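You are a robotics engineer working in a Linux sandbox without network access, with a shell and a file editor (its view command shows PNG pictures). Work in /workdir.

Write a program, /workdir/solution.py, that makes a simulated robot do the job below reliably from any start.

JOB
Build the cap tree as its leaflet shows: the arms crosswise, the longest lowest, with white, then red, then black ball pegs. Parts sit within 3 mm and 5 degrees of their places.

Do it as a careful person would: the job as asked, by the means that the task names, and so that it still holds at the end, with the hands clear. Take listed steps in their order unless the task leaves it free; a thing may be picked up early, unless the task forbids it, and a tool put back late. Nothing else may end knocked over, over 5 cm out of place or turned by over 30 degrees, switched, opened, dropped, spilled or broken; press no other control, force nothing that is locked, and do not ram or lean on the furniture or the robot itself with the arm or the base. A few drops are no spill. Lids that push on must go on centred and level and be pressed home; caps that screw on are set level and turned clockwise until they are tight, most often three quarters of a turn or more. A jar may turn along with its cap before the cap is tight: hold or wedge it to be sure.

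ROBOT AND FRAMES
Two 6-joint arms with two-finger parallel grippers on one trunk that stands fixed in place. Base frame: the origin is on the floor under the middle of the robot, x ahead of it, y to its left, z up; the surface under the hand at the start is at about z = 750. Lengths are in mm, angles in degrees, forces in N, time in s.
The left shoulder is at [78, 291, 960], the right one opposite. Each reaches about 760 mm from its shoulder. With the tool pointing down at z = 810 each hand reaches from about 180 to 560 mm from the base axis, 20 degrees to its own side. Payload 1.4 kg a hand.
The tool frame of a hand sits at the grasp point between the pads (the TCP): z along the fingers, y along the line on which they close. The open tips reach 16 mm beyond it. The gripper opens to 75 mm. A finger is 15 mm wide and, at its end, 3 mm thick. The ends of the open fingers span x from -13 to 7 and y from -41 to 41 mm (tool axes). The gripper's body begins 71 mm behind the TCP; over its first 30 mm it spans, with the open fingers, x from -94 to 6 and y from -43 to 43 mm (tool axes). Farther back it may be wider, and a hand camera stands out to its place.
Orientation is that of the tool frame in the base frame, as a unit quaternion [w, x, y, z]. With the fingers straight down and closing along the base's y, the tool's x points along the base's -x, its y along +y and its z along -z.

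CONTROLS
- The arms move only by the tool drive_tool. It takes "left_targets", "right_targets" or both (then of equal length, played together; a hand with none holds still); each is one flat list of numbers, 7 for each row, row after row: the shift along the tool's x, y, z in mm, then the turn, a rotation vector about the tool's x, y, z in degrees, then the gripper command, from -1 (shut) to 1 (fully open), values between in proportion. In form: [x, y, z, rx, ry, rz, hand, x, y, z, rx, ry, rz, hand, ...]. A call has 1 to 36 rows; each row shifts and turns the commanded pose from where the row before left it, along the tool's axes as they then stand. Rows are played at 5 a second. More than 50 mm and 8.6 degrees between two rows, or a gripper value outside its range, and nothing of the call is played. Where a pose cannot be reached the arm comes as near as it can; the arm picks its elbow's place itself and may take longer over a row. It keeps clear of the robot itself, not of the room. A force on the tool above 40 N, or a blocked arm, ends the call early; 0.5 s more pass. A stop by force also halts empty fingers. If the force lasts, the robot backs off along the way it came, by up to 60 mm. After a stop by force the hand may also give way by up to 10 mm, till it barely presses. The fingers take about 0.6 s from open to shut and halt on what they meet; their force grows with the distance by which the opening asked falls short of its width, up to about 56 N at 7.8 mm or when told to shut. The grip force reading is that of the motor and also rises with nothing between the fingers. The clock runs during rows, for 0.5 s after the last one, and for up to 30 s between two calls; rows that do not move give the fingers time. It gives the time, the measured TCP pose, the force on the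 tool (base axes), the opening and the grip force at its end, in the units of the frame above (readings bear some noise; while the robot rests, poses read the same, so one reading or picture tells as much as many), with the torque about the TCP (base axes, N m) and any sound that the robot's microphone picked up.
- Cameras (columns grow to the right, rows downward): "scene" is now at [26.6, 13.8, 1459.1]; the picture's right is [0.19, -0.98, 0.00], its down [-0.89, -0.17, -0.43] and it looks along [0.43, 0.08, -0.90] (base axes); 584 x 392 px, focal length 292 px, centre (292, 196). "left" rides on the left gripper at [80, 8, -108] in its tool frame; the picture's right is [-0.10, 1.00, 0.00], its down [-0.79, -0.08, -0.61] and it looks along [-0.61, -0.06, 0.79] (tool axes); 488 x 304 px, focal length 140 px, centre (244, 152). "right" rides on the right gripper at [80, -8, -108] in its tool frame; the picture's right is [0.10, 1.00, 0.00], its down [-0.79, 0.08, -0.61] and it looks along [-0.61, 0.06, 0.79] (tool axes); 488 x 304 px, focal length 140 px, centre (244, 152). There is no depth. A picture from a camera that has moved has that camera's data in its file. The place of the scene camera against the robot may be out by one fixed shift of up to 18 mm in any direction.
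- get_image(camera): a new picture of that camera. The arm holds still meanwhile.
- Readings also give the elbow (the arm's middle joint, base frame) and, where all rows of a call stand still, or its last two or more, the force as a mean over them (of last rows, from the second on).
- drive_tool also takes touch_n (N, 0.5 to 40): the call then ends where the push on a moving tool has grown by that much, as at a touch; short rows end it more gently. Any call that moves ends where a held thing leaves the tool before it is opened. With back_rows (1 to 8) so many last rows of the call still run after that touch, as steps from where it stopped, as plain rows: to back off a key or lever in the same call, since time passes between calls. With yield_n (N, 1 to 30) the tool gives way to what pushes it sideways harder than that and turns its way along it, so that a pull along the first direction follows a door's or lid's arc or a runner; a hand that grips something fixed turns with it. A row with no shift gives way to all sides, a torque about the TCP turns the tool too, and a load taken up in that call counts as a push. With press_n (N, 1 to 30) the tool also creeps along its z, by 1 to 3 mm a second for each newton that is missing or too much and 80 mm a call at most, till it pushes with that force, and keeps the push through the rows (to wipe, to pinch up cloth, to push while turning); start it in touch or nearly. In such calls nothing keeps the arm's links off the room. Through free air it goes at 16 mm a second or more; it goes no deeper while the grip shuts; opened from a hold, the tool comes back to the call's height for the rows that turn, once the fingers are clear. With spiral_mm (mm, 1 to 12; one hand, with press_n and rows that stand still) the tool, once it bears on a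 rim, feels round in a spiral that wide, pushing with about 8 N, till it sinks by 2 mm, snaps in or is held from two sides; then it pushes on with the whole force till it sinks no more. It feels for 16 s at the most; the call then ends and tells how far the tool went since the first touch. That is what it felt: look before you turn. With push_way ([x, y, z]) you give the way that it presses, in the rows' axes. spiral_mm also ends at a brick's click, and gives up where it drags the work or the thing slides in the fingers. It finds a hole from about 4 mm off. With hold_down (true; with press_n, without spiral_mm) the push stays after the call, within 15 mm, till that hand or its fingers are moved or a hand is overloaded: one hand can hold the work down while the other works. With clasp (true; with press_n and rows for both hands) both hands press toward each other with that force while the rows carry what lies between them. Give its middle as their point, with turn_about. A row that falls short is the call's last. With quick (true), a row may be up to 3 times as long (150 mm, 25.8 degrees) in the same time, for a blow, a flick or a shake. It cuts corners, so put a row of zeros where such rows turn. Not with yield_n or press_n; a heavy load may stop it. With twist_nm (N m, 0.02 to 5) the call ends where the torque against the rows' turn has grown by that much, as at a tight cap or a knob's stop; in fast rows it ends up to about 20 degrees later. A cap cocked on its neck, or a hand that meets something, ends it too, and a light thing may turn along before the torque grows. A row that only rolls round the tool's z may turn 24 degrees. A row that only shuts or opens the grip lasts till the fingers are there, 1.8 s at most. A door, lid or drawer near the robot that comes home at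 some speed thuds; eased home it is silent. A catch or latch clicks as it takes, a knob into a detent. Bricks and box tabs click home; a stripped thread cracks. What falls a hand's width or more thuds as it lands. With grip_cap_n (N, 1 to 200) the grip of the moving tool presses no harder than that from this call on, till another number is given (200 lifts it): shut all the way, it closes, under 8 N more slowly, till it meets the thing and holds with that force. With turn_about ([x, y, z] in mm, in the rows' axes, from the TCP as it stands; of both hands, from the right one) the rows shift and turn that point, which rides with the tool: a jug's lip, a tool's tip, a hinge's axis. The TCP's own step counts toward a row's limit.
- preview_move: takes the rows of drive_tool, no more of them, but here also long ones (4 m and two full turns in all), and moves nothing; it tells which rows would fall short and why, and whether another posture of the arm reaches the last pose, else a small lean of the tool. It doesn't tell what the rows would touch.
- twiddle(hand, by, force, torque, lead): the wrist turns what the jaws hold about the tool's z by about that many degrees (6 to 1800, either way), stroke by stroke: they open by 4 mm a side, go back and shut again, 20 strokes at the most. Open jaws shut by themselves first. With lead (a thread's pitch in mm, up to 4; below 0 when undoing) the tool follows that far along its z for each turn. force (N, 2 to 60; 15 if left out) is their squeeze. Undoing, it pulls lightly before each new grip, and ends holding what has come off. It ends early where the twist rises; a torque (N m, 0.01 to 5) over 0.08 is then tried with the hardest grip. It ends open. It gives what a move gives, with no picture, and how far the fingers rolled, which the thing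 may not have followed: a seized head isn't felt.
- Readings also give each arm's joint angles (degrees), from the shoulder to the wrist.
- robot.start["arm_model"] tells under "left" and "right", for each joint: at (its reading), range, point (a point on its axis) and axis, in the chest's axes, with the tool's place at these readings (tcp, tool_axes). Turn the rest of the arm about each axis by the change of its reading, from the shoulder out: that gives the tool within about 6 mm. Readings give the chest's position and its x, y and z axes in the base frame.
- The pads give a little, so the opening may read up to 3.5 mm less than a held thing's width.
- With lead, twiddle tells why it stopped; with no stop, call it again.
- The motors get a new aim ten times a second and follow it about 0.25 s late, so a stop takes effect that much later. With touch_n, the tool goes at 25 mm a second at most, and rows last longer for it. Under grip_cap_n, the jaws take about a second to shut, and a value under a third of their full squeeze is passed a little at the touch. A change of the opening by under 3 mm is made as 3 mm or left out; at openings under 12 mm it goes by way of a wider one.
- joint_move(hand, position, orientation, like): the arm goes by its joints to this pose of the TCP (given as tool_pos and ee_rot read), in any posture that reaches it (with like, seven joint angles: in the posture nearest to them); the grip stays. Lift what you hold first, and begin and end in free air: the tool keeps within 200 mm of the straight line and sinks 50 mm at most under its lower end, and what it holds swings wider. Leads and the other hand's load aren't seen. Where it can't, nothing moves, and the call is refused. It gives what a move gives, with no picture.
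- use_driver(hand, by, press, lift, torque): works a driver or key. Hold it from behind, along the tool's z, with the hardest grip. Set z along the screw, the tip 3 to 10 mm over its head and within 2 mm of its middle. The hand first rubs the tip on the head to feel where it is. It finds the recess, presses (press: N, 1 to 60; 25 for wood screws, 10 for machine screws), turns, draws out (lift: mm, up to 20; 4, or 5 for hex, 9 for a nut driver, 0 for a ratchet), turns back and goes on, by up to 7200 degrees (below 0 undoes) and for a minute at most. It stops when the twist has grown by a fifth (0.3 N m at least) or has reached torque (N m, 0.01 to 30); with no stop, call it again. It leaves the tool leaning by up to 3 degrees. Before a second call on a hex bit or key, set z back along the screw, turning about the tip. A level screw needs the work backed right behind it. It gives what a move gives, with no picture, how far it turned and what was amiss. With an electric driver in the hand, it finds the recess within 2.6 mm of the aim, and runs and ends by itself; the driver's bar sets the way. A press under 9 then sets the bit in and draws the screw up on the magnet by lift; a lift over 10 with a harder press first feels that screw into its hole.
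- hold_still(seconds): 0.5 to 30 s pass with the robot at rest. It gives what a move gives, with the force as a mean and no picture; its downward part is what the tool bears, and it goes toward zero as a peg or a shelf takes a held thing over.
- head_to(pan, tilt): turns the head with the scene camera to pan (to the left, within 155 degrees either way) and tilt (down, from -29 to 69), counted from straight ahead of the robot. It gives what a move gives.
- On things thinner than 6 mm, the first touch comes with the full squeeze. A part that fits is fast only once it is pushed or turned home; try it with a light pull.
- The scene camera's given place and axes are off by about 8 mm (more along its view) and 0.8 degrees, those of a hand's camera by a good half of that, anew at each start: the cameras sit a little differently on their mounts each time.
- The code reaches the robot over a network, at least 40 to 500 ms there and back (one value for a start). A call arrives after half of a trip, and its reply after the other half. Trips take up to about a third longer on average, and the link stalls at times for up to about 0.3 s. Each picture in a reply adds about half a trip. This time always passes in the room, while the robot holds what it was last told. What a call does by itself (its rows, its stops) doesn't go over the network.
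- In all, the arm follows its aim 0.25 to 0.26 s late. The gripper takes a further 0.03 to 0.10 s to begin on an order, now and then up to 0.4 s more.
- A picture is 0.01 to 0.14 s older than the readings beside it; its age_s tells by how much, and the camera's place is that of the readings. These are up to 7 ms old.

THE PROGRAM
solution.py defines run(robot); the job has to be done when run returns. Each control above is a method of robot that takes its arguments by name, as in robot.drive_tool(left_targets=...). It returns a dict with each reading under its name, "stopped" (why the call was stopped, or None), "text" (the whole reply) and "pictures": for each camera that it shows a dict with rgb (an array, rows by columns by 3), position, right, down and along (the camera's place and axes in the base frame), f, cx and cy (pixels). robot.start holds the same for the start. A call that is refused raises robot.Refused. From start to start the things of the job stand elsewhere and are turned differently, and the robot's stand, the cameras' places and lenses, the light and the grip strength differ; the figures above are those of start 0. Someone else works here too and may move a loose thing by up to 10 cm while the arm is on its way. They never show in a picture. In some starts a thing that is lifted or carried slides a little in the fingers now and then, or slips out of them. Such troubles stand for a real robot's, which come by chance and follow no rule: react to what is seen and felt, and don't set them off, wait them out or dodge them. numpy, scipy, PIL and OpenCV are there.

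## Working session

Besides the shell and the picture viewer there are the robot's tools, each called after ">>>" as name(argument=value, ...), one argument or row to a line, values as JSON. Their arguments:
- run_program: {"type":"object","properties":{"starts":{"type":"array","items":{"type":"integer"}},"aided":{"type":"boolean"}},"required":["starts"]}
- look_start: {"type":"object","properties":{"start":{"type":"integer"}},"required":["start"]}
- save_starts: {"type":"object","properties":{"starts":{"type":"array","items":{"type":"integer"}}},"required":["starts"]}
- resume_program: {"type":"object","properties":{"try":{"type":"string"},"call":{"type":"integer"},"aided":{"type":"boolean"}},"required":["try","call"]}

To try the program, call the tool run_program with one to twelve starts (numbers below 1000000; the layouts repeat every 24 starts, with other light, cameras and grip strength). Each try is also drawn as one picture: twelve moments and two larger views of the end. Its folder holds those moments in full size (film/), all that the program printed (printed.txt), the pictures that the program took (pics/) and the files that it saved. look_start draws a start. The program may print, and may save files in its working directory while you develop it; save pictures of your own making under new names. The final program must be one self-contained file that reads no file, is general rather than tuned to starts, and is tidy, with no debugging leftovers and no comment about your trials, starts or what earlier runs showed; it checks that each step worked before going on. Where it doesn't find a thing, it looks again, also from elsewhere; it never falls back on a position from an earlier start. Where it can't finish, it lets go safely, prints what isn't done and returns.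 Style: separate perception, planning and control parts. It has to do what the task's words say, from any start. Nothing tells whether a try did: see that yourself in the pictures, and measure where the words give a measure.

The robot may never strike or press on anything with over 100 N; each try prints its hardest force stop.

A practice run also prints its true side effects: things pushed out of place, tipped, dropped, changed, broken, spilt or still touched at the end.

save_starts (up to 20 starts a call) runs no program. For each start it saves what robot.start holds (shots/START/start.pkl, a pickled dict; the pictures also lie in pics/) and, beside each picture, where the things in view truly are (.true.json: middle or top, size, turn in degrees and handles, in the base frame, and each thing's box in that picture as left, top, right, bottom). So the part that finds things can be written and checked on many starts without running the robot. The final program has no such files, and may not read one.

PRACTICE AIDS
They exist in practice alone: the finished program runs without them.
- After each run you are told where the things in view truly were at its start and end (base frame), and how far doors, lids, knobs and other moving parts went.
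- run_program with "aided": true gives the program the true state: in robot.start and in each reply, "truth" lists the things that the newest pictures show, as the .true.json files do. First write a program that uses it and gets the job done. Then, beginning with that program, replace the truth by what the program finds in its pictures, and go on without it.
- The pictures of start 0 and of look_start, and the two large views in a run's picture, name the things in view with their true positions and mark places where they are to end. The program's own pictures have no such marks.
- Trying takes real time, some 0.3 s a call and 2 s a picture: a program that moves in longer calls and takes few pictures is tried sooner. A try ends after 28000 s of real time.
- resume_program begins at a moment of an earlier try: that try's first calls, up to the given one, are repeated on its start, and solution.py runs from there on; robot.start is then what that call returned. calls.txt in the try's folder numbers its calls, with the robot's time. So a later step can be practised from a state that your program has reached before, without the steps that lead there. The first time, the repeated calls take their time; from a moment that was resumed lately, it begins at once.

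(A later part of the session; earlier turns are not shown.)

```bash
cd /workdir && wc -l src/*.py && cat src/h_plans.py
```

```text
   298 src/a_geometry.py
   115 src/b_robot.py
   261 src/c_vision.py
   181 src/d_belief.py
   222 src/e_tracking.py
   272 src/f_search.py
   209 src/g_room.py
   441 src/h_plans.py
   136 src/j_arms.py
    68 src/k_rig.py
   159 src/l_scout.py
   266 src/m_handling.py
   148 src/n_job.py
  2776 total

# =============================================================================
# Planning: the tree, and how each part gets to its place
# =============================================================================

LEVELS = [("long arm", "white peg", "block"), ("medium arm", "red peg", "block"), ("short arm", "black peg", "top")]
PART_NAMES = ["foot"] + [name for arm, peg, cap in LEVELS for name in (arm, cap, peg, peg)]
# For each kind: its width in the grip, the turns about its axis that leave it the same, how deep
# it goes into its seat, and the tool's tilt against it that shows the hand's camera both.
WIDTH = {"foot": TIMBER, "arm": TIMBER, "block": TIMBER, "top": 47.4, "peg": 37.4}
SYMMETRY = {"foot": 4, "arm": 2, "block": 4, "top": 4, "peg": 24}
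DEPTH = {"arm": TENON_LENGTH, "block": TENON_LENGTH - ARM_THICK, "top": TENON_LENGTH - ARM_THICK, "peg": PIN_LENGTH}
BEST_TILT = {"foot": 33, "arm": 20, "block": 33, "top": 33, "peg": 28}
JAW_ROOM, STANDOFF, LIFT, HOVER, PUSH_GAP = 18.0, 55.0, 25.0, 14.0, 8.0
DETOUR_COST, BLIND_COST, HOPELESS = 3.0, 4.0, 40.0
# The foot is moved, by this little (mm, degrees), only where that saves so much cost.
FOOT_SHIFT, FOOT_TURN, FOOT_GAIN = 42.0, 24.0, 6.0


def turns(count):
    return poses(spin(2, np.arange(count) * 360 / count), 0)


def aloft(T):
    return T[2, 3] > BOARD_Z + 75


def lift_from(T):
    """How far a part at this pose must rise to be free."""
    return TENON_LENGTH + 8 if aloft(T) else LIFT


class Grips:
    """Tool poses in a part's frame. `hold` is the cost of each as a hold, `seat` its cost for seating the part.

    Seating wants the jaws square to a part's faces, and a camera that sees past the part to the tree below.
    The open hand comes and goes along its fingers and upward, or if `steep` a short way straight up.
    """

    def __init__(self, body, G, hold, opening, steep=False):
        self.poses, self.hold, self.opening, self.steep = G, hold, opening, steep
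        askew = np.degrees(np.arccos(np.clip(G[:, 2, :3] @ tool_axes(0, BEST_TILT[body.kind])[2], -1, 1)))
        self.seat = (askew / 25) ** 2
        if body.kind == "peg":
            self.seat = (askew / 17) ** 2 + (np.maximum(askew - 30, 0) / 6) ** 2
        if body.kind in ("block", "arm"):
            self.seat += HOPELESS * (np.abs(G[:, :2, 1]).max(1) < np.cos(np.radians(7)))
        if body.kind == "arm":
            eyes = place_points(G, CAMERA_PLACE[None])[:, 0]
            hidden = [body.shape.blocks(eyes, np.array([0, y, -110.0]), -3) for y in (-130, -95, 95, 130)]
            self.seat += (np.maximum(np.abs(G[:, 0, 3]) - 55, 0) / 12) ** 2 + BLIND_COST * np.mean(hidden, 0) ** 2

    def retreat(self, tools, T):
        """The step back from the part at pose T, for tool poses (..., 4, 4)."""
        way = Z - (0 if self.steep else 2) * tools[..., :3, 2]
        return way / norm(way, axis=-1, keepdims=True) * STANDOFF * (0.6 if self.steep or aloft(T) else 1)

    @classmethod
    def sift(cls, name, grips, opening, steep=False):
        """Those of the (pose, cost) grips in which only the pads touch the part."""
        body = Body(name, np.eye(4))
        G, hold = np.array([grip for grip, _ in grips]), np.array([cost for _, cost in grips])
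        spheres = gripper_spheres(opening - JAW_ROOM)
        room = body.shape.distance(place_points(G, spheres[:, :3])) - spheres[:, 3]
        fits = (room.min(1) > -1) & (room[:, spheres[:, 2] < -60].min(1) > 6)
        return cls(body, G[fits], hold[fits], opening, steep)


def present_grip(body, grips):
    """The grip in which a body is held, once it was taken with one of these."""
    return Grips(body, inv(body.local)[None], np.zeros(1), grips.opening, grips.steep)


def arm_grip(tilt, x, height, lean=0):
    """Across an arm, `x` from its middle, with the lowest fingertip at that height over its underside."""
    R = rot(lean * X) @ tool_axes(0, tilt)
    reach = (TIMBER + JAW_ROOM) / 2
    tips = np.array(list(product((FINGER_BACK, FINGER[0, 2]), (reach, -reach), FINGER[:1, 0])))
    z = height - (tips @ R.T)[:, 2].min()
    return pose(R, [x, np.tan(np.radians(lean)) * (ARM_THICK / 2 - z), z])


def plain_grips(name):
    """Grips with the jaws square to a part's faces, or across its ball."""
    kind, grips = name.split()[-1], []
    if kind == "arm":
        for tilt, x, height in product(range(-20, 51, 5), (0, -25, 25, -50, 50), (2.5, 5)):
            grips.append((arm_grip(tilt, x, height), (x / 30) ** 2 + (height - 2.5) / 2))
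    else:
        heights = {"foot": (72, 62), "block": (50, 38), "top": (52,), "peg": (42,)}[kind]
        leans = {"top": (0, -20, 20), "peg": (0, -15, 15, -30, 30)}.get(kind, (0,))
        for heading, tilt, lean, z, back in product(range(0, 90, 15 if kind == "top" else 90), range(-60, 111, 10),
                                                    leans, heights, (0, 5)):
            R = tool_axes(heading, tilt) @ rot(lean * X)
            grips.append((pose(R, z * Z + R @ [1.5, 0, -back]), back / 10 + (heights[0] - z) / 40 + (lean / 40) ** 2))
    return Grips.sift(name, grips, WIDTH[kind] + JAW_ROOM)


def rough_block_grips():
    """Grips a little askew, for fetching a block that no plain grip reaches."""
    grips = []
    for roll, lean, tilt, z, back in product((0, -10, 10, -20, 20), (0, -12, 12, -24, 24), range(-130, 131, 10),
                                             (26, 40, 56), (2, 8)):
        if abs(roll) + abs(lean) < 35 and abs(tilt) >= 50:
            R = rot(roll * Z) @ rot(lean * X) @ tool_axes(0, tilt)
            grips.append((pose(R, z * Z + R @ [1.5, 0, -back]), (roll / 16) ** 2 + (lean / 18) ** 2 + back / 16))
    return Grips.sift("block", grips, TIMBER + JAW_ROOM + 12)


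def rough_arm_grips(name):
    """Grips far from the middle or leaning sideways, for fetching an arm that no plain grip reaches."""
    offsets = [end * x for end in (1, -1) for x in np.arange(ARM_LENGTH[name] / 2 - 12, 5, -9)]
    grips = [(arm_grip(tilt, x, 2.5 - abs(lean) / 10, lean), (x / 80) ** 2 + (lean / 8) ** 2)
             for tilt, x, lean in product(range(-30, 51, 5), offsets, (0, 9, -9))]
    return Grips.sift(name, grips, TIMBER + JAW_ROOM, steep=True)


def pushing_grips(name):
    """Poses of the shut fingers, flat side on, just behind an arm's end."""
    tips = np.array([[FINGER_BACK, 0, FINGER[0, 0]], [FINGER[0, 2], 0, FINGER[0, 0]]])
    grips, hold = [], []
    for heading, tilt, lean in product((90, -90), range(-30, 46, 5), (0, 10, 20)):
        R = rot(lean * Y) @ tool_axes(heading, tilt)
        ends = tips @ R.T
        tip = np.array([-ARM_LENGTH[name] / 2 - PUSH_GAP - 5 - lean / 5, 0, 3.5 + np.ptp(ends[:, 2]) / 2])
        grips.append(pose(R, tip - ends.mean(0)))
        hold.append(lean / 20)
    return Grips(Body(name, np.eye(4)), np.array(grips), np.array(hold), 0.0)


GRIPS = {name: plain_grips(name) for name in PART_NAMES}
ROUGH_GRIPS = {"block": rough_block_grips(), **{name: rough_arm_grips(name) for name in ARM_LENGTH}}


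class Place:
    """Where a part can be set: at pose `local` on a support, `depth` mm deep, or on the ground.

    A place of the tree has the foot as its support, and may be borne by the part at another place.
    """

    def __init__(self, name, support, local, depth=0.0, bearer=None):
        self.name, self.support, self.local, self.depth = name, support, local, depth
        self.bearer, self.part = bearer, None

    @property
    def T(self):
        return self.support.T @ self.local

    @property
    def base(self):
        """The body that takes the part."""
        return self.bearer.part if self.bearer else self.support

    @property
    def seat(self):
        """The place as its bearer truly stands, turned toward the plan's heading as far as the play allows."""
        if not self.bearer:
            return self.T
        off = self.bearer.offset(self.bearer.part, self.bearer.T)
        return twist(off, self.bearer.T[:3, 3]) @ self.T @ pose(rot(-np.clip(off[5], -1.5, 1.5) * Z))

    @property
    def mouth(self):
        """Where the part's underside is as it begins to go in."""
        return apply(self.seat, self.depth * Z)

    def offset(self, body, T):
        """The twist from this place's pose T to the body, for the nearest of the body's equal poses."""
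        gaps = [gap_between(turned, body.T, T[:3, 3]) for turned in T @ turns(SYMMETRY[body.kind])]
        gap = min(gaps, key=lambda g: norm(g[3:]))
        if body.kind == "peg":
            gap[3:] = rotvec(turn_onto(T[:3, 2], body.axis))
        return gap


def tree_places(foot, heading):
    """The tree's places in the leaflet's order."""
    places, post = [], None

    def add(name, local, bearer):
        places.append(Place(name, foot, local, DEPTH[name.split()[-1]], bearer))
        return places[-1]

    for level, (arm, peg, cap) in enumerate(LEVELS):
        T = pose(rot((heading + 90 * level) * Z), (90 + 86 * level) * Z)
        crossbar = add(arm, T, post)
        post = add(cap, T @ pose(p=ARM_THICK * Z), post)
        for end in (1, -1):
            add(peg, T @ pose(p=[end * (ARM_LENGTH[arm] / 2 - HOLE_INSET), 0, ARM_THICK - PIN_LENGTH]), crossbar)
    return places


class Move:
    """One hand takes the body at `grip`, one of `grips`, and sets it at `place`, turned by `turn` (own frame).

    Without a turn, the hand pushes it there.
    """

    def __init__(self, cost, body=None, hand=None, grip=None, grips=None, place=None, turn=None):
        self.cost, self.body, self.hand, self.grip, self.grips = cost, body, hand, grip, grips
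        self.place, self.turn = place, turn


class Planner:
    """Chooses hands and grips for one body, among the other bodies as they stand."""

    def __init__(self, belief, space, bodies, body, grips=None):
        self.belief, self.space, self.body, self.others = belief, space, body, [b for b in bodies if b is not body]
        self.grips, self.turns = grips or GRIPS[body.name], turns(SYMMETRY[body.kind])
        self.rooms = {hand: Room(belief, space, self.others, hand, self.grips.opening) for hand in SIDE}
        rough = not grips and ROUGH_GRIPS.get(body.name)
        self.rough = rough and Planner(belief, space, bodies, body, rough)

    def access(self, hand, T, rise, wanted):
        """Cost (grip, turn) of having the hand on the body at pose T, for the `wanted` grips.

        It counts the joints' margin and the room around the hand (there, backed off, and risen),
        whether the hand's camera has the body in sight, and earlier trouble in such a posture.
        """
        cost = np.full((len(self.grips.poses), len(self.turns)), np.inf)
        at = (T @ self.turns)[None] @ self.grips.poses[wanted, None]
        stations = np.repeat(at[:, :, None], 3, 2)
        stations[:, :, 1, :3, 3] += self.grips.retreat(at, T)
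        stations[:, :, 2, 2, 3] += rise
        q = self.belief.joints_for(hand, stations)
        margin, least = joint_margin(q).min(-1), 1.2 if self.body.parent in SIDE else 3
        some = np.where(margin > least, (np.maximum(22 - margin, 0) / 12) ** 2, np.inf)
        reached = np.isfinite(some)
        if reached.any():
            room = self.rooms[hand]
            clear = room.clearance(q[reached].reshape(-1, 6)).reshape(-1, 3)
            some[reached] += (np.maximum(9 - clear.min(1), 0) / 4) ** 2 + np.clip(25 - clear[:, 1], 0, 25) / 30
            some[reached] += self.space.aversion(hand, at[reached])
            eyes = place_points(stations[reached][:, :2].reshape(-1, 4, 4), CAMERA_PLACE[None])[:, 0]
            some[reached] += 1.5 * room.cover(apply(T, self.body.shape.centre), eyes).reshape(-1, 2).sum(1)
        cost[wanted] = some
        return cost

    def take(self, hand, T=None, wanted=slice(None)):
        if T is None and self.body.parent in SIDE:
            return np.where((np.arange(len(self.turns)) == 0) & (hand == self.body.parent), 0, np.inf)[None]
        T = self.body.T if T is None else T
        return self.access(hand, T, lift_from(T), wanted)

    def least_take(self, T=None):
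        """The cost of the easiest way to take the body, with a rough grip if need be."""
        cost = min((self.take(hand, T).min(1) + self.grips.hold).min() for hand in SIDE)
        return min(cost, 1 + self.rough.least_take(T)) if self.rough and cost > 3 else cost

    def put(self, hand, place, wanted=slice(None)):
        """Like `take`, for setting the body down; with the grips' own costs."""
        skin = apply(place.T, self.body.shape.skin)
        own = self.grips.hold + self.grips.seat * (place.depth > 0) + 2 * max(18 - TRUNK.distance(skin).min(), 0)
        loose = [b for b in self.others if b.parent is None and b.kind not in ("board", "foot")]
        if any(norm(b.centre - place.T[:3, 3]) < 250 and b.distance(skin).min() < 3 for b in loose):
            own = own + HOPELESS
        return self.access(hand, place.T, place.depth + HOVER, wanted) + own[:, None]

    def _join(self, hand, take, put, place):
        """The cheapest move for these costs at both ends."""
        total = take.min(1) + put.min(1)
        j = total.argmin()
        first, last = self.turns[take[j].argmin()], self.turns[put[j].argmin()]
        return Move(total[j], self.body, hand, first @ self.grips.poses[j], self.grips, place, last @ inv(first))

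    def direct(self, place):
        """The cheapest way to bring the body to the place in one grip."""
        takes = {hand: self.take(hand) for hand in SIDE}
        return cheapest(self._join(hand, take, self.put(hand, place, take.min(1) < HOPELESS), place)
                        for hand, take in takes.items())

    def stops(self):
        """Free places where the body can wait: holes of the rack, then spots on the board and the table."""
        body, room, rng = self.body, self.rooms["left"], np.random.default_rng(0)
        board, lying = room.board, BLOBS[body.kind][3]
        if body.kind == "peg":
            holes = [Place(body.name, board, pose(p=[x, y, 10]), PIN_LENGTH) for x, y in RACK_HOLES]
            yield from (hole for hole in holes if room.distance(apply(hole.T, [body.shape.centre]))[0] > 32)
        here = inv(board.T) @ body.T
        for k in range(4000):
            heading, spot = rng.integers(24) * 15, rng.uniform([-140, -480], [120, 400])
            if body.kind == "foot" or (body.kind == "arm" and k % 3 == 0):
                heading = np.degrees(np.arctan2(here[1, 0], here[0, 0])) + rng.normal(0, 8)
                spot = rng.normal(here[:2, 3], 15 if body.kind == "foot" else 70)
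            R = rot(heading * Z) @ rot(lying * (body.kind == "peg" or rng.random() < 0.4) * Y)
            shadow = (body.shape.skin - body.shape.centre) @ R.T + [*spot, 0]
            outside = board.shape.distance(at_level(shadow[:, :2], 4.0))
            on_board = (outside < -3).mean() > (0.8 if body.kind == "arm" else 0.999)
            on_rack = (board.shape.distance(at_level(shadow[:, :2], 22.0)) < 13).any()
            if not on_rack and (on_board or outside.min() > 10) and shadow[:, 0].min() > -170:
                middle = (shadow - body.shape.skin @ R.T)[0, :2]
                height = 8 * on_board - (np.vstack(body.shape.hulls) @ R.T)[:, 2].min()
                place = Place(body.name, board, pose(R, [*middle, height]))
                if room.distance(apply(place.T, body.shape.skin)).min() > (16 if on_board else 45):
                    yield place

    def detour(self, place, limit, later, leeway=5.0):
        """The best move to a stop from which the body can reach the place, there as planner `later` finds it.

        Only grips within `leeway` of the least cost are tried, and the more stops the larger it is.
        """
        best = Move(limit)
        takes, puts = {hand: self.take(hand) for hand in SIDE}, {hand: later.put(hand, place) for hand in SIDE}
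        least = min(take.min() for take in takes.values()), min(put.min() for put in puts.values())
        for stop in islice(self.stops(), int(leeway * (8 if self.body.kind == "peg" else 32))):
            spare = min(best.cost - DETOUR_COST - sum(least), leeway)
            if spare < 0.7:
                break
            second = min((later.take(hand, stop.T, put.min(1) < least[1] + spare).min(1) + put.min(1)).min()
                         for hand, put in puts.items())
            if second < least[1] + spare:
                first = cheapest(self._join(hand, take, self.put(hand, stop, take.min(1) < least[0] + spare), stop)
                                 for hand, take in takes.items())
                first.cost += DETOUR_COST + second + 0.5 * (stop.depth == 0)
                best = cheapest([best, first])
        return best

    def fetch(self, place, limit, later=None):
        """Like `detour`. If that does badly: with rough grips, more widely, or to a stop that will do for now."""
        best = Move(limit)
        for leeway, then, extra in ((5, later or self, 0), (5, self, DETOUR_COST + 1), (15, later or self, 0)):
            for planner in filter(None, (self, self.rough)):
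                if best.cost > DETOUR_COST + (1 if planner is self and leeway == 5 else 6) + extra:
                    move = planner.detour(place, best.cost - extra, then, leeway)
                    move.cost += extra
                    best = cheapest([best, move]) if move.body else best
        return best

    def set_down(self):
        """The easiest move of a held body to any free spot on the ground, or to just above one."""
        spots, best = [stop for stop in islice(self.stops(), 200) if not stop.depth], Move(HOPELESS)
        for rise in (0, 5, 10, 18):
            move = cheapest(self.direct(Place(s.name, s.support, shifted(s.local, rise * Z))) for s in spots)
            move.cost += rise
            best = cheapest([best, move])
            if best.cost < rise + 6:
                break
        return best

    def shove(self):
        """The best push along an arm's length, to where a grip reaches it."""
        body, board, moves = self.body, self.rooms["left"].board, []
        pusher = Planner(self.belief, self.space, self.others, body, pushing_grips(body.name))
        for k, turn in enumerate(self.turns):
            for length in range(30, 101, 10):
                T = body.T @ pose(p=length * turn[:3, 0])
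                skin, stop = apply(T, body.shape.skin), Place(body.name, board, inv(board.T) @ T)
                room = min(self.rooms["left"].distance(skin).min(), board.distance(skin + 5 * Z).min() + 4)
                if room < 4 or apply(inv(board.T), skin)[:, 0].min() < -200:
                    break
                for hand in SIDE:
                    cost = (pusher.take(hand) + pusher.take(hand, T))[:, k] + pusher.grips.hold + length / 50
                    if cost.min() < HOPELESS:
                        grip = turn @ pusher.grips.poses[cost.argmin()]
                        total = cost.min() + self.least_take(T) + 2 * DETOUR_COST
                        moves.append(Move(total, body, hand, grip, pusher.grips, stop))
        return cheapest(moves)

    def bring(self, place):
        """The next move toward the place: all the way, or to a stop if that gives a better grip."""
        direct = self.direct(place)
        best = cheapest([direct, self.fetch(place, direct.cost - 1)])
        if self.body.kind == "arm" and best.cost > 11:
            best = cheapest([best, self.shove(), self.rough.direct(place)])
        return best


def cheapest(moves):
    moves = [move for move in moves if move.body and move.cost < HOPELESS]
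    return min(moves, key=lambda move: move.cost, default=Move(HOPELESS))


class Rehearsal:
    """The rest of the build thought through: which part goes where, and which must be fetched early."""

    def __init__(self, belief, space, places):
        self.belief, self.space, self.places = belief, space, [place for place in places if not place.part]
        self.bodies = [places[0].support if body.kind == "foot" else body for body in belief.bodies]
        self.parts, self.early, self.costs = {}, [], {}
        for name in sorted({place.name for place in self.places}, key=lambda name: (name != "block", name)):
            self._assign(name)
        for place in self.places:
            if self.costs[place] > DETOUR_COST + 3 and self.early:
                self.costs[place] = min(self.costs[place], self._rate(self.parts[place], place)[0])
        self.cost = sum(self.costs.values())

    def planner(self, body, place):
        """A planner for the body among the things as they will stand when the place's turn has come."""
        done = self.places[:self.places.index(place)]
        staying = {"board", "foot"} | {p.name for p in self.places if p not in done and p is not place}
        gone = [self.parts.get(p) for p in done] + self.early
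        bodies = [b for b in self.bodies if b not in gone and (b.parent or b.name in staying)]
        ghosts = [Body(p.name, p.T) for p in done]
        for ghost in ghosts:
            ghost.parent = place.support
        return Planner(self.belief, self.space, bodies + ghosts, body)

    def _rate(self, body, place):
        """The cost of bringing the body to the place in its turn, and whether to fetch it early for that."""
        then = self.planner(body, place)
        takes, puts = [then.take(hand) for hand in SIDE], [then.put(hand, place) for hand in SIDE]
        by_stop = DETOUR_COST + 1 + np.min(puts)
        cost = min(HOPELESS, *((take.min(1) + put.min(1)).min() for take, put in zip(takes, puts)))
        if cost > by_stop:
            cost = min(cost, by_stop + then.least_take())
        if cost > by_stop + 1.5:
            now = Planner(self.belief, self.space, [b for b in self.bodies if b not in self.early], body)
            early = by_stop + 1 + now.least_take()
            if early < cost:
                return early, True
        return cost, False

    def _assign(self, name):
        places = [place for place in self.places if place.name == name]
        parts = [body for body in self.belief.of_kind(name) if body.parent is None]
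        rated = {(body, place): self._rate(body, place) for body in parts for place in places}
        pairings = [list(zip(order, places)) for order in permutations(parts)]
        for body, place in min(pairings, key=lambda pairs: sum(rated[pair][0] for pair in pairs)):
            self.parts[place], self.costs[place] = body, rated[body, place][0]
            self.early += [body] * rated[body, place][1]


def plan_tree(belief, space, foot):
    """The easier of the two ways round in which the tree can stand on this foot."""
    return min((Rehearsal(belief, space, tree_places(foot, heading)) for heading in (0, 90)), key=lambda r: r.cost)


def better_stand(belief, space, plan):
    """A short move of the foot toward the middle of the hands' reach that makes the plan much easier, if any."""
    foot, board = plan.places[0].support, belief.of_kind("board")[0]
    planner, best, least = Planner(belief, space, belief.bodies, foot), Move(HOPELESS), plan.cost - FOOT_GAIN
    way = board.T[:3, 0] * np.sign(board.T[0, 0] * (400 - foot.centre[0]))
    for shift, yaw in product((FOOT_SHIFT, 0), (0, FOOT_TURN, -FOOT_TURN)):
        T = twist(np.r_[shift * way, 0, 0, yaw], foot.centre) @ foot.T
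        skin = apply(T, foot.shape.skin)
        room = min(planner.rooms["left"].distance(skin).min() - 6, 1 - board.distance(skin[skin[:, 2] < T[2, 3] + 1]).max())
        if (shift or yaw) and room > 0 and least > 2 * FOOT_GAIN:
            move = planner.direct(Place(foot.name, board, inv(board.T) @ T))
            move.cost += plan_tree(belief, space, Body(foot.name, T)).cost
            best, least = (move, move.cost) if move.body and move.cost < least else (best, least)
    return best
```

```bash
cd /workdir && cat src/n_job.py
```

```text
# =============================================================================
# The job
# =============================================================================

MOST_STEPS, MOST_TROUBLES = 70, 20


class Job:
    """Fills the tree's places one after another, and recovers from what goes wrong."""

    def __init__(self, robot):
        self.rig = Rig(robot)
        self.belief, self.scout = self.rig.belief, Scout(self.rig)
        self.places, self.fetched, self.handler, self.goal = [], Counter(), None, None
        self.unsure, self.checks, self.done = True, 0, False

    def build(self):
        troubles = 0
        for _ in range(MOST_STEPS):
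            troubles += not self._attempt(self._step)
            if self.done or troubles > MOST_TROUBLES:
                break

    def leave(self):
        """End with the hands empty and clear, and say how things stand."""
        for patient in (True, False, False):
            self._attempt(self._empty_hand, patient)
        for hand in SIDE:
            self._attempt(self.rig.park, hand)
        left = [place.name for place in self.places if not place.part] if self.places else PART_NAMES[1:]
        print("The cap tree is built." if self.done else "Not done: " + (", ".join(left) or "the last check") + ".")
        debug_end(self)  #DBG

    def _attempt(self, action, *arguments):
        """Run an action, and take note of its trouble. Returns whether it went well."""
        try:
            action(*arguments)
            return True
        except Exception as trouble:
            print(f"{type(trouble).__name__}: {trouble}.")
            debug_trace(trouble)  #DBG
            note("TROUBLE", trouble)  #DBG
            debug_state(self, "t%d" % _N[0])  #DBG
            self.unsure = self.unsure or type(trouble) not in (Trouble, Shifted)
            if self.handler and not isinstance(trouble, Shifted):
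                self.rig.space.shunned.append((self.handler.hand, self.handler.target))
                self.handler.failures += 1
            return False

    def _step(self):
        """Do the next thing that is needed."""
        if self.handler:
            return self._empty_hand(self.handler.failures < 2)
        if self.unsure or self.rig.lost() or self.scout.missing():
            self.scout.survey(self.places)
            self.unsure = False
            debug_state(self)  #DBG
        for place in self.places:
            if place.part not in self.belief.bodies:
                self.rig.tracker.adopt(place)
        if self.scout.missing():
            raise Misplaced("not found: " + ", ".join(self.scout.missing()))
        if self.places and all(place.part for place in self.places):
            return self._check_tree()
        return self._carry_out(*self._next_move())

    def _next_move(self):
        """The next move, and the place of the tree that it serves."""
        belief, space = self.belief, self.rig.space
        if any(place.part for place in self.places):
            plan = Rehearsal(belief, space, self.places)
        else:
            trees = (tree_places(belief.of_kind("foot")[0], heading) for heading in (0, 90))
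            plan = min((Rehearsal(belief, space, places) for places in trees), key=lambda plan: plan.cost)
            self.places = plan.places
        note("PLAN", " ".join("%s %.1f%s" % (p.name[0] + p.name.split()[-1][0], plan.costs[p], "E" * (plan.parts[p] in plan.early)) for p in plan.places))  #DBG
        for place in plan.places[1:]:
            body = plan.parts[place]
            if body in plan.early and self.fetched[body] < 2:
                move = self.rig.planner(body).fetch(place, HOPELESS, plan.planner(body, place))
                if move.body:
                    return move, place
        place = plan.places[0]
        planner = self.rig.planner(plan.parts[place])
        move = planner.direct(place) if self.fetched[planner.body] >= 3 else Move(HOPELESS)
        move = move if move.body else planner.bring(place)
        if not move.body:
            raise Misplaced(f"no way to bring the {place.name} to its place")
        return move, place

    def _carry_out(self, move, goal):
        debug_move(move, goal)  #DBG
        self.handler, self.goal = Handler(self.rig, move.hand, move.body, move.grips), goal
        if move.turn is None:
            self.handler.shove(move.grip, move.place)
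        else:
            self.handler.pick(move.grip)
            self.fetched[move.body] += move.place is not goal
            self._deliver(move.place)
        self.handler = None

    def _deliver(self, place):
        """Set the held body at the place, planning anew whenever it has slid in the fingers."""
        for _ in range(3):
            move = self._load_planner().direct(place)
            if not move.body:
                break
            try:
                return self.handler.put(place, move.turn)
            except Shifted:
                note("TROUBLE slid")  #DBG
                self.handler.get_clear()
        raise Shifted(f"the {place.name} sits badly in the hand")

    def _load_planner(self):
        return self.rig.planner(self.handler.body, present_grip(self.handler.body, self.handler.grips))

    def _empty_hand(self, patient):
        """After trouble, get the hand clear and set down what it holds: if `patient`, where it serves later."""
        handler = self.handler
        if not handler:
            return
        handler.get_clear()
        if handler.holding:
            planner, move = self._load_planner(), Move(HOPELESS)
            if patient:
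                move = planner.detour(self.goal, HOPELESS, self.rig.planner(handler.body))
            move = move if move.body else planner.set_down()
            if not move.body:
                raise Trouble(f"no place to set the {handler.body.name} down")
            debug_move(move, None)  #DBG
            handler.put(move.place, move.turn)
        self.handler = None

    def _check_tree(self):
        """With the hands clear, see that every part still sits in its place."""
        self.scout.overview()
        gone = [place.name for place in self.places if self.rig.misses[place.part]]
        self.checks += 1
        if gone and self.checks < 3:
            raise Misplaced("not seen on the tree: " + ", ".join(gone))
        self.done = True


def run(robot):
    job = Job(robot)
    job.build()
    job.leave()
```

```bash
cd /workdir && cat src/m_handling.py src/k_rig.py
```

```text
# =============================================================================
# Control: picking up, seating and letting go
# =============================================================================

PROBE_DEPTH, CHAMFER, PUSH_LAG, TOUCH_FORCE = 6.0, 1.4, 3.5, 4.5
# How far the camera may misjudge a held part's range, and how much nearer than it is a ball looks.
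RANGE_DOUBT, BALL_BIAS = 4.0, 0.9
# Where a part is tried when it does not go in: along the camera's sight, across it, and turned.
PECKS = [(0, 0, 0), (0, 0, 0), (-1.8, 0, 0), (1.8, 0, 0), (0, 1.8, 2), (0, -1.8, -2), (0, 0, 0), (-3.4, 0, 0),
         (3.4, 0, 0), (-1.9, -2, 2), (1.9, 2, -2), (-1.9, 2, 0), (1.9, -2, 0), (0, 3.5, 0), (0, -3.5, 0)]


class Handler:
    """One hand at work on one body.

    `target` is the tool pose that it is working toward, `grasp` the body's pose in the hand that this was planned for.
    """

    def __init__(self, rig, hand, body, grips):
        self.rig, self.belief, self.tracker = rig, rig.belief, rig.tracker
        self.hand, self.arm, self.body, self.grips = hand, rig.arms[hand], body, grips
        self.target, self.grasp, self.engaged, self.failures = None, None, False, 0

    @property
    def holding(self):
        return self.body in self.belief.riders(self.hand)

    # ---- picking up

    def _reach(self, grip, look):
        """Bring the hand to this grip on the body; `look` is called at the halts on the way."""
        body = self.body

        def tool(share):
            T = body.T @ grip
            return shifted(T, share * self.grips.retreat(T, body.T))

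        self.target = tool(0)
        self.arm.set_opening(self.grips.opening)
        self.rig.travel(self.hand, self.belief.joints_for(self.hand, tool(1)))
        for share, within in ((0.4, 1.5), (0, 0.5)):
            look()
            self.engaged = True
            self.arm.settle(tool(share), within)

    def shove(self, grip, place):
        """Push the body along the ground to the place, and see where it has got to."""
        arm, body = self.arm, self.body
        self._reach(grip, lambda: self.rig.look(self.hand))
        slack = spread((5, 6, 0.3), (0.3, 0.3, 4), body.T[:3, :3])
        way = place.T[:3, 3] - body.T[:3, 3]
        self.belief.displace(body, place.T, slack)
        arm.slide(shifted(arm.tool, way + PUSH_GAP * unit(way)), 5.0)
        arm.slide(shifted(arm.tool, -PUSH_GAP * unit(way)))
        self.get_clear()
        self.tracker.recapture(self.rig.look(self.hand), body, 4 * slack)
        debug_body(self.rig, "shoved", body)  #DBG

    def pick(self, grip):
        """Take the body at this grip and lift it."""
        arm, body, planned = self.arm, self.body, self.body.T
        self._reach(grip, lambda: self._confirm(planned))
        self._close()
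        arm.slide(shifted(arm.tool, lift_from(body.T) * Z))
        self.engaged = False
        view = self.rig.look(self.hand)
        self.tracker.recapture(view, body, self._slip(), 10)
        if not self.tracker.measure(view, body).found and not self.tracker.recapture(view, body, 9 * self._slip(), 80):
            raise Trouble(f"the {body.name} is not seen in the hand")
        debug_body(self.rig, "held", body)  #DBG
        note("   local", body.name, np.degrees(np.arcsin(body.local[1, :3])))  #DBG

    def _confirm(self, planned):
        """Check with a picture that the body lies as it did when the grip was chosen."""
        body, view = self.body, self.rig.look(self.hand)
        slack = spread((35, 6, 1), (3, 1, 4), body.T[:3, :3]) if body.kind == "arm" else spread((7, 7, 1), (6, 6, 12))
        fit = self.tracker.match(view, body) if self.tracker.recapture(view, body, slack, 12) else view.fits[body]
        debug_body(self.rig, "confirm q%.2f c%.2f" % (fit.quality, fit.colour), body)  #DBG
        if fit.pixels < 60 and not fit.found:
            raise Trouble(f"the {body.name} is hidden from the {self.hand} camera")
        if not fit.found or fit.quality < 0.5:
            self.belief.forget(body)
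            raise Misplaced(f"the {body.name} is not where it was")
        if self.rig.lost():
            raise Misplaced("something has been moved")
        off = gap_between(planned, body.T, body.centre)
        if norm(off[:3]) > 8 or norm(off[3:]) > 12:
            raise Shifted(f"the {body.name} lies otherwise than thought")

    def _close(self):
        arm, body, belief = self.arm, self.body, self.belief
        arm.set_opening(0)
        if not WIDTH[body.kind] - 5 < arm.opening < self.grips.opening - JAW_ROOM + 4:
            belief.forget(body)
            raise Misplaced(f"the fingers missed the {body.name}")
        belief.attach(body, self.hand)
        belief.loosen(body, spread((0.4, 2, 0.4), (2, 1, 2), arm.tool[:3, :3]))
        if body.kind in ("arm", "block"):
            self.tracker.rest_in_jaws(body)

    def _slip(self):
        """How the body can slide and turn between the pads."""
        rocking = 6 if self.body.kind in ("peg", "top") else 1
        return spread((4, 0.5, 4), (rocking, 8, rocking), self.arm.tool[:3, :3])

    def _watch(self, place):
        """Bring the belief about the held body and the one that takes it up to date."""
        tracker, body, view = self.tracker, self.body, self.rig.look(self.hand)
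        if not tracker.recapture(view, body, self._slip(), 4):
            fit = tracker.match(view, body)
            note("   in hand q%.2f c%.2f" % (fit.quality, fit.colour), fit.twist, fit.strayed)  #DBG
            if fit.strayed:
                tracker.measure(view, body, fit)
            if not fit.found and not tracker.recapture(view, body, 9 * self._slip(), 80) and place.depth:
                raise Trouble(f"the {body.name} is not seen in the hand")
        debug_seat(self.rig, place, body)  #DBG
        before, now = apply(self.grasp, body.shape.centre), apply(body.local, body.shape.centre)
        if norm(now - before) > 10 or angle(self.grasp[:3, 2], body.local[:3, 2]) > 14:
            raise Shifted(f"the {body.name} has slid in the fingers")
        return view

    # ---- setting down

    def put(self, place, turn):
        """Set the held body at the place, turned there by `turn`, and let go of it."""
        def tool(height, aside=np.zeros(6)):
            seat = place.seat
            return twist(aside, seat[:3, 3]) @ shifted(seat @ turn, height * Z) @ inv(self.body.local)

        self.target, self.grasp = tool(0), self.body.local.copy()
        above = np.array([tool(place.depth + height) for height in (45, 34, 24, HOVER)])
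        postures = self.belief.joints_for(self.hand, above)
        room = self.rig.room(self.hand).clearance(postures) + np.minimum(joint_margin(postures), 6) * 3
        self.rig.travel(self.hand, postures[room.argmax()])
        self._find_base(place, self._watch(place))
        self.engaged = True
        self.arm.settle(tool(place.depth + 11), 2)
        self._watch(place)
        aside = self._enter(place, tool) if place.depth else np.zeros(6)
        self._lower(place, lambda height: tool(height, aside / 2))
        if place.depth and self._sunk(place) < PROBE_DEPTH:
            raise Trouble(f"the {self.body.name} sticks at the mouth of its seat")
        self._release(place)

    def _find_base(self, place, view):
        """Make sure that the tree stands where it is believed to."""
        foot = place.support
        if foot.kind == "foot":
            self.tracker.recapture(view, foot, spread((8, 8, 0.3), (0.1, 0.1, 6)), 6)
            fits = [self.tracker.match(view, body) for body in self.belief.family(foot)]
            if sum(fit.size * (-1 if fit.found or fit.quality > 0.6 else 1) for fit in fits) > 8:
                raise Misplaced("the tree is not where it was")

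    def _sight(self, place):
        return unit(place.mouth - self.belief.frame(("camera", self.hand))[:3, 3])

    def _height(self, place):
        return place.offset(self.body, place.seat)[2]

    def _sunk(self, place):
        return place.depth - self._height(place)

    def _enter(self, place, tool):
        """Start the body into its seat. Returns the twist aside at which it went in."""
        arm, ahead = self.arm, unit(self._sight(place) * [1, 1, 0])
        bias = BALL_BIAS * (self.body.kind == "peg")
        for along, across, yaw in PECKS:
            aside = np.r_[(along - bias) * ahead + across * np.cross(Z, ahead), 0, 0, yaw]
            arm.settle(tool(place.depth + 4, aside), 0.8)
            self._watch(place)
            arm.settle(tool(place.depth + 3, aside), 0.35, 4)
            debug_seat(self.rig, place, self.body, arm.reply, "ready")  #DBG
            if self._probe(place, tool(place.depth - PROBE_DEPTH, aside)):
                return aside
            note("MISS", self.body.name, along, across, yaw)  #DBG
            self._learn_from_rim(place)
            debug_seat(self.rig, place, self.body, None, "rim")  #DBG
            arm.push(shifted(arm.tool, (PROBE_DEPTH + 3) * Z), 4)
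            self._allow_for_touch(place)
            self._let_rest(place)
        raise Trouble(f"the {self.body.name} does not go into its seat")

    def _probe(self, place, T):
        """Feel down toward T, and work in a body that has begun to enter. Returns whether it has gone into its seat."""
        resistance = self.arm.upthrust + TOUCH_FORCE
        if self._feel_down(place, T, resistance):
            return True
        if self._sunk(place) < CHAMFER:
            return False
        self.arm.wiggle(2.5)
        note("   wiggle")  #DBG
        return self._feel_down(place, T, resistance)

    def _feel_down(self, place, T, resistance):
        arm = self.arm
        for _ in range(3):
            if arm.upthrust < resistance and self._sunk(place) < PROBE_DEPTH - 2:
                arm.push(T, 2.5)
        debug_seat(self.rig, place, self.body, arm.reply, "probe")  #DBG
        self._allow_for_touch(place)
        self._watch(place)
        return self._sunk(place) > PROBE_DEPTH * (0.5 if arm.upthrust < resistance else 0.75)

    def _learn_from_rim(self, place):
        """A body that has missed is down on the rim of its seat. If it looks higher, its range has been misjudged."""
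        if self._sunk(place) < 0:
            belief, doubt = self.belief, np.r_[RANGE_DOUBT * self._sight(place), 0, 0, 0]
            belief.loosen(self.body, np.outer(doubt, doubt))
            belief.settle(belief.between(self.body, place.base, place.mouth)[0][2:3], [self._sunk(place)], [1.0])

    def _allow_for_touch(self, place):
        """A touch may tip a loose arm and shift the foot a little."""
        if place.base.kind == "arm":
            self.belief.loosen(place.base, spread(0.2, (0.5, 2.5, 0.7), place.base.T[:3, :3]))
        if place.support.kind == "foot":
            self.belief.loosen(place.support, spread((0.3, 0.3, 0.02), (0.03, 0.03, 0.15)))

    def _let_rest(self, place):
        """Once the touch is over, a tipped arm lies flat again."""
        if place.base.kind == "arm":
            self.tracker.rest_in_seat(place.bearer)

    def _lower(self, place, tool):
        """Go down till the body rests."""
        for _ in range(12):
            target = max(self._height(place) - 7, -0.5)
            stopped = self.arm.push(tool(target), 2.5)
            note("   lower", target, self._height(place))  #DBG
            if stopped or target < 0 or self._height(place) > target + PUSH_LAG:
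                break
        self.arm.ease_off()

    def _release(self, place):
        body, belief = self.body, self.belief
        debug_seat(self.rig, place, body, self.arm.reply, "down")  #DBG
        belief.attach(body, None)
        fall = self._height(place) * Z * (place.depth > 0)
        belief.displace(body, shifted(body.T, -fall), spread(1.2, 1.5) if place.depth else spread(2.5, 5))
        self._allow_for_touch(place)
        self.get_clear()
        self._let_rest(place)
        view = self.rig.look(self.hand)
        self.tracker.recapture(view, body, spread(5, 7), 6, fall)
        debug_seat(self.rig, place, body, None, "after")  #DBG
        if not self.tracker.match(view, body).found:
            belief.forget(body)
            raise Misplaced(f"the {body.name} did not stay where it was put")
        if place.support.kind == "board":
            self.tracker.rest_on_ground(body)
        elif not self.tracker.adopt(place):
            raise Trouble(f"the {body.name} does not sit right")

    def get_clear(self):
        """Draw the hand away from its work: straight up with a load, else opened and as far as there is room."""
        if not self.engaged:
            return
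        if not self.holding:
            self.arm.set_opening(self.grips.opening)
        T = self.arm.tool
        way = Z * 35 if self.holding else self.grips.retreat(T, np.eye(4))
        ends = np.array([shifted(T, share * way) for share in (1, 0.8, 0.6, 0.4)])
        postures = self.belief.joints_for(self.hand, ends)
        self.engaged = False
        self.arm.slide(ends[np.minimum(self.rig.room(self.hand).clearance(postures), 6).argmax()])


# =============================================================================
# Control: the robot as a whole
# =============================================================================

class Rig:
    """The robot together with what is believed: it takes pictures and moves the hands through free room."""

    def __init__(self, robot):
        self.robot, self.belief, self.space = robot, Belief(robot.start), Space()
        self.tracker, self.misses = Tracker(self.belief), Counter()
        self.arms = {hand: Arm(robot, self.belief, hand) for hand in SIDE}

    def picture(self, camera):
        reply = self.robot.get_image(camera=camera)
        self.truth = truth_of(reply)  #DBG
        return self.tracker.frame(camera, reply["pictures"][camera])

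    def look(self, camera):
        """A new view, learned from. `misses` counts how often in a row a body in plain sight was not there."""
        view = self.tracker.absorb(self.picture(camera))
        for body, fit in view.fits.items():
            absent = fit.pixels > 120 and fit.colour < 0.15 and fit.quality < 0.5
            self.misses[body] = 0 if fit.found else self.misses[body] + absent
        debug_view(self, view)  #DBG
        return view

    def lost(self):
        return [body for body in self.belief.bodies if self.misses[body] >= 2 and body.kind != "board"]

    def held(self, hand):
        return next(iter(self.belief.riders(hand)), None)

    def planner(self, body, grips=None):
        return Planner(self.belief, self.space, self.belief.bodies, body, grips)

    def room(self, hand):
        belief, load = self.belief, self.held(hand)
        return Room(belief, self.space, [body for body in belief.bodies if body is not load], hand,
                    belief.opening[hand], load and (load.shape, load.local), belief.joints[other(hand)])

    def travel(self, hand, goal):
        """Go to these joint angles; the other hand makes way first."""
        self.park(other(hand))
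        self._go(hand, goal)

    def park(self, hand):
        if np.abs(self.belief.joints[hand] - PARKED[hand]).max() > 4:
            self._go(hand, PARKED[hand])

    def _go(self, hand, goal):
        start = self.belief.joints[hand]
        path = self.room(hand).route(start, goal) if self.belief.bodies else np.linspace(start, goal, 20)
        if path is None:
            raise Trouble(f"no free way for the {hand} arm")
        self.arms[hand].follow(path, 26.0 if self.held(hand) else 38.0)

    def view_of(self, point, distance, slope, avoid=(), hands=None):
        """A view of the point from a hand's camera, not from near the `avoid` views; None if there is none."""
        for hand in hands or sorted(SIDE, key=lambda hand: norm(point - SHOULDER[hand])):
            self.park(other(hand))
            room, start = self.room(hand), self.belief.joints[hand]
            for goal in room.vantage(point, distance, slope, start, [view.eye for view in avoid])[:4]:
                path = room.route(start, goal)
                if path is not None:
                    self.arms[hand].follow(path, 38.0)
                    return self.look(hand)
        return None
```

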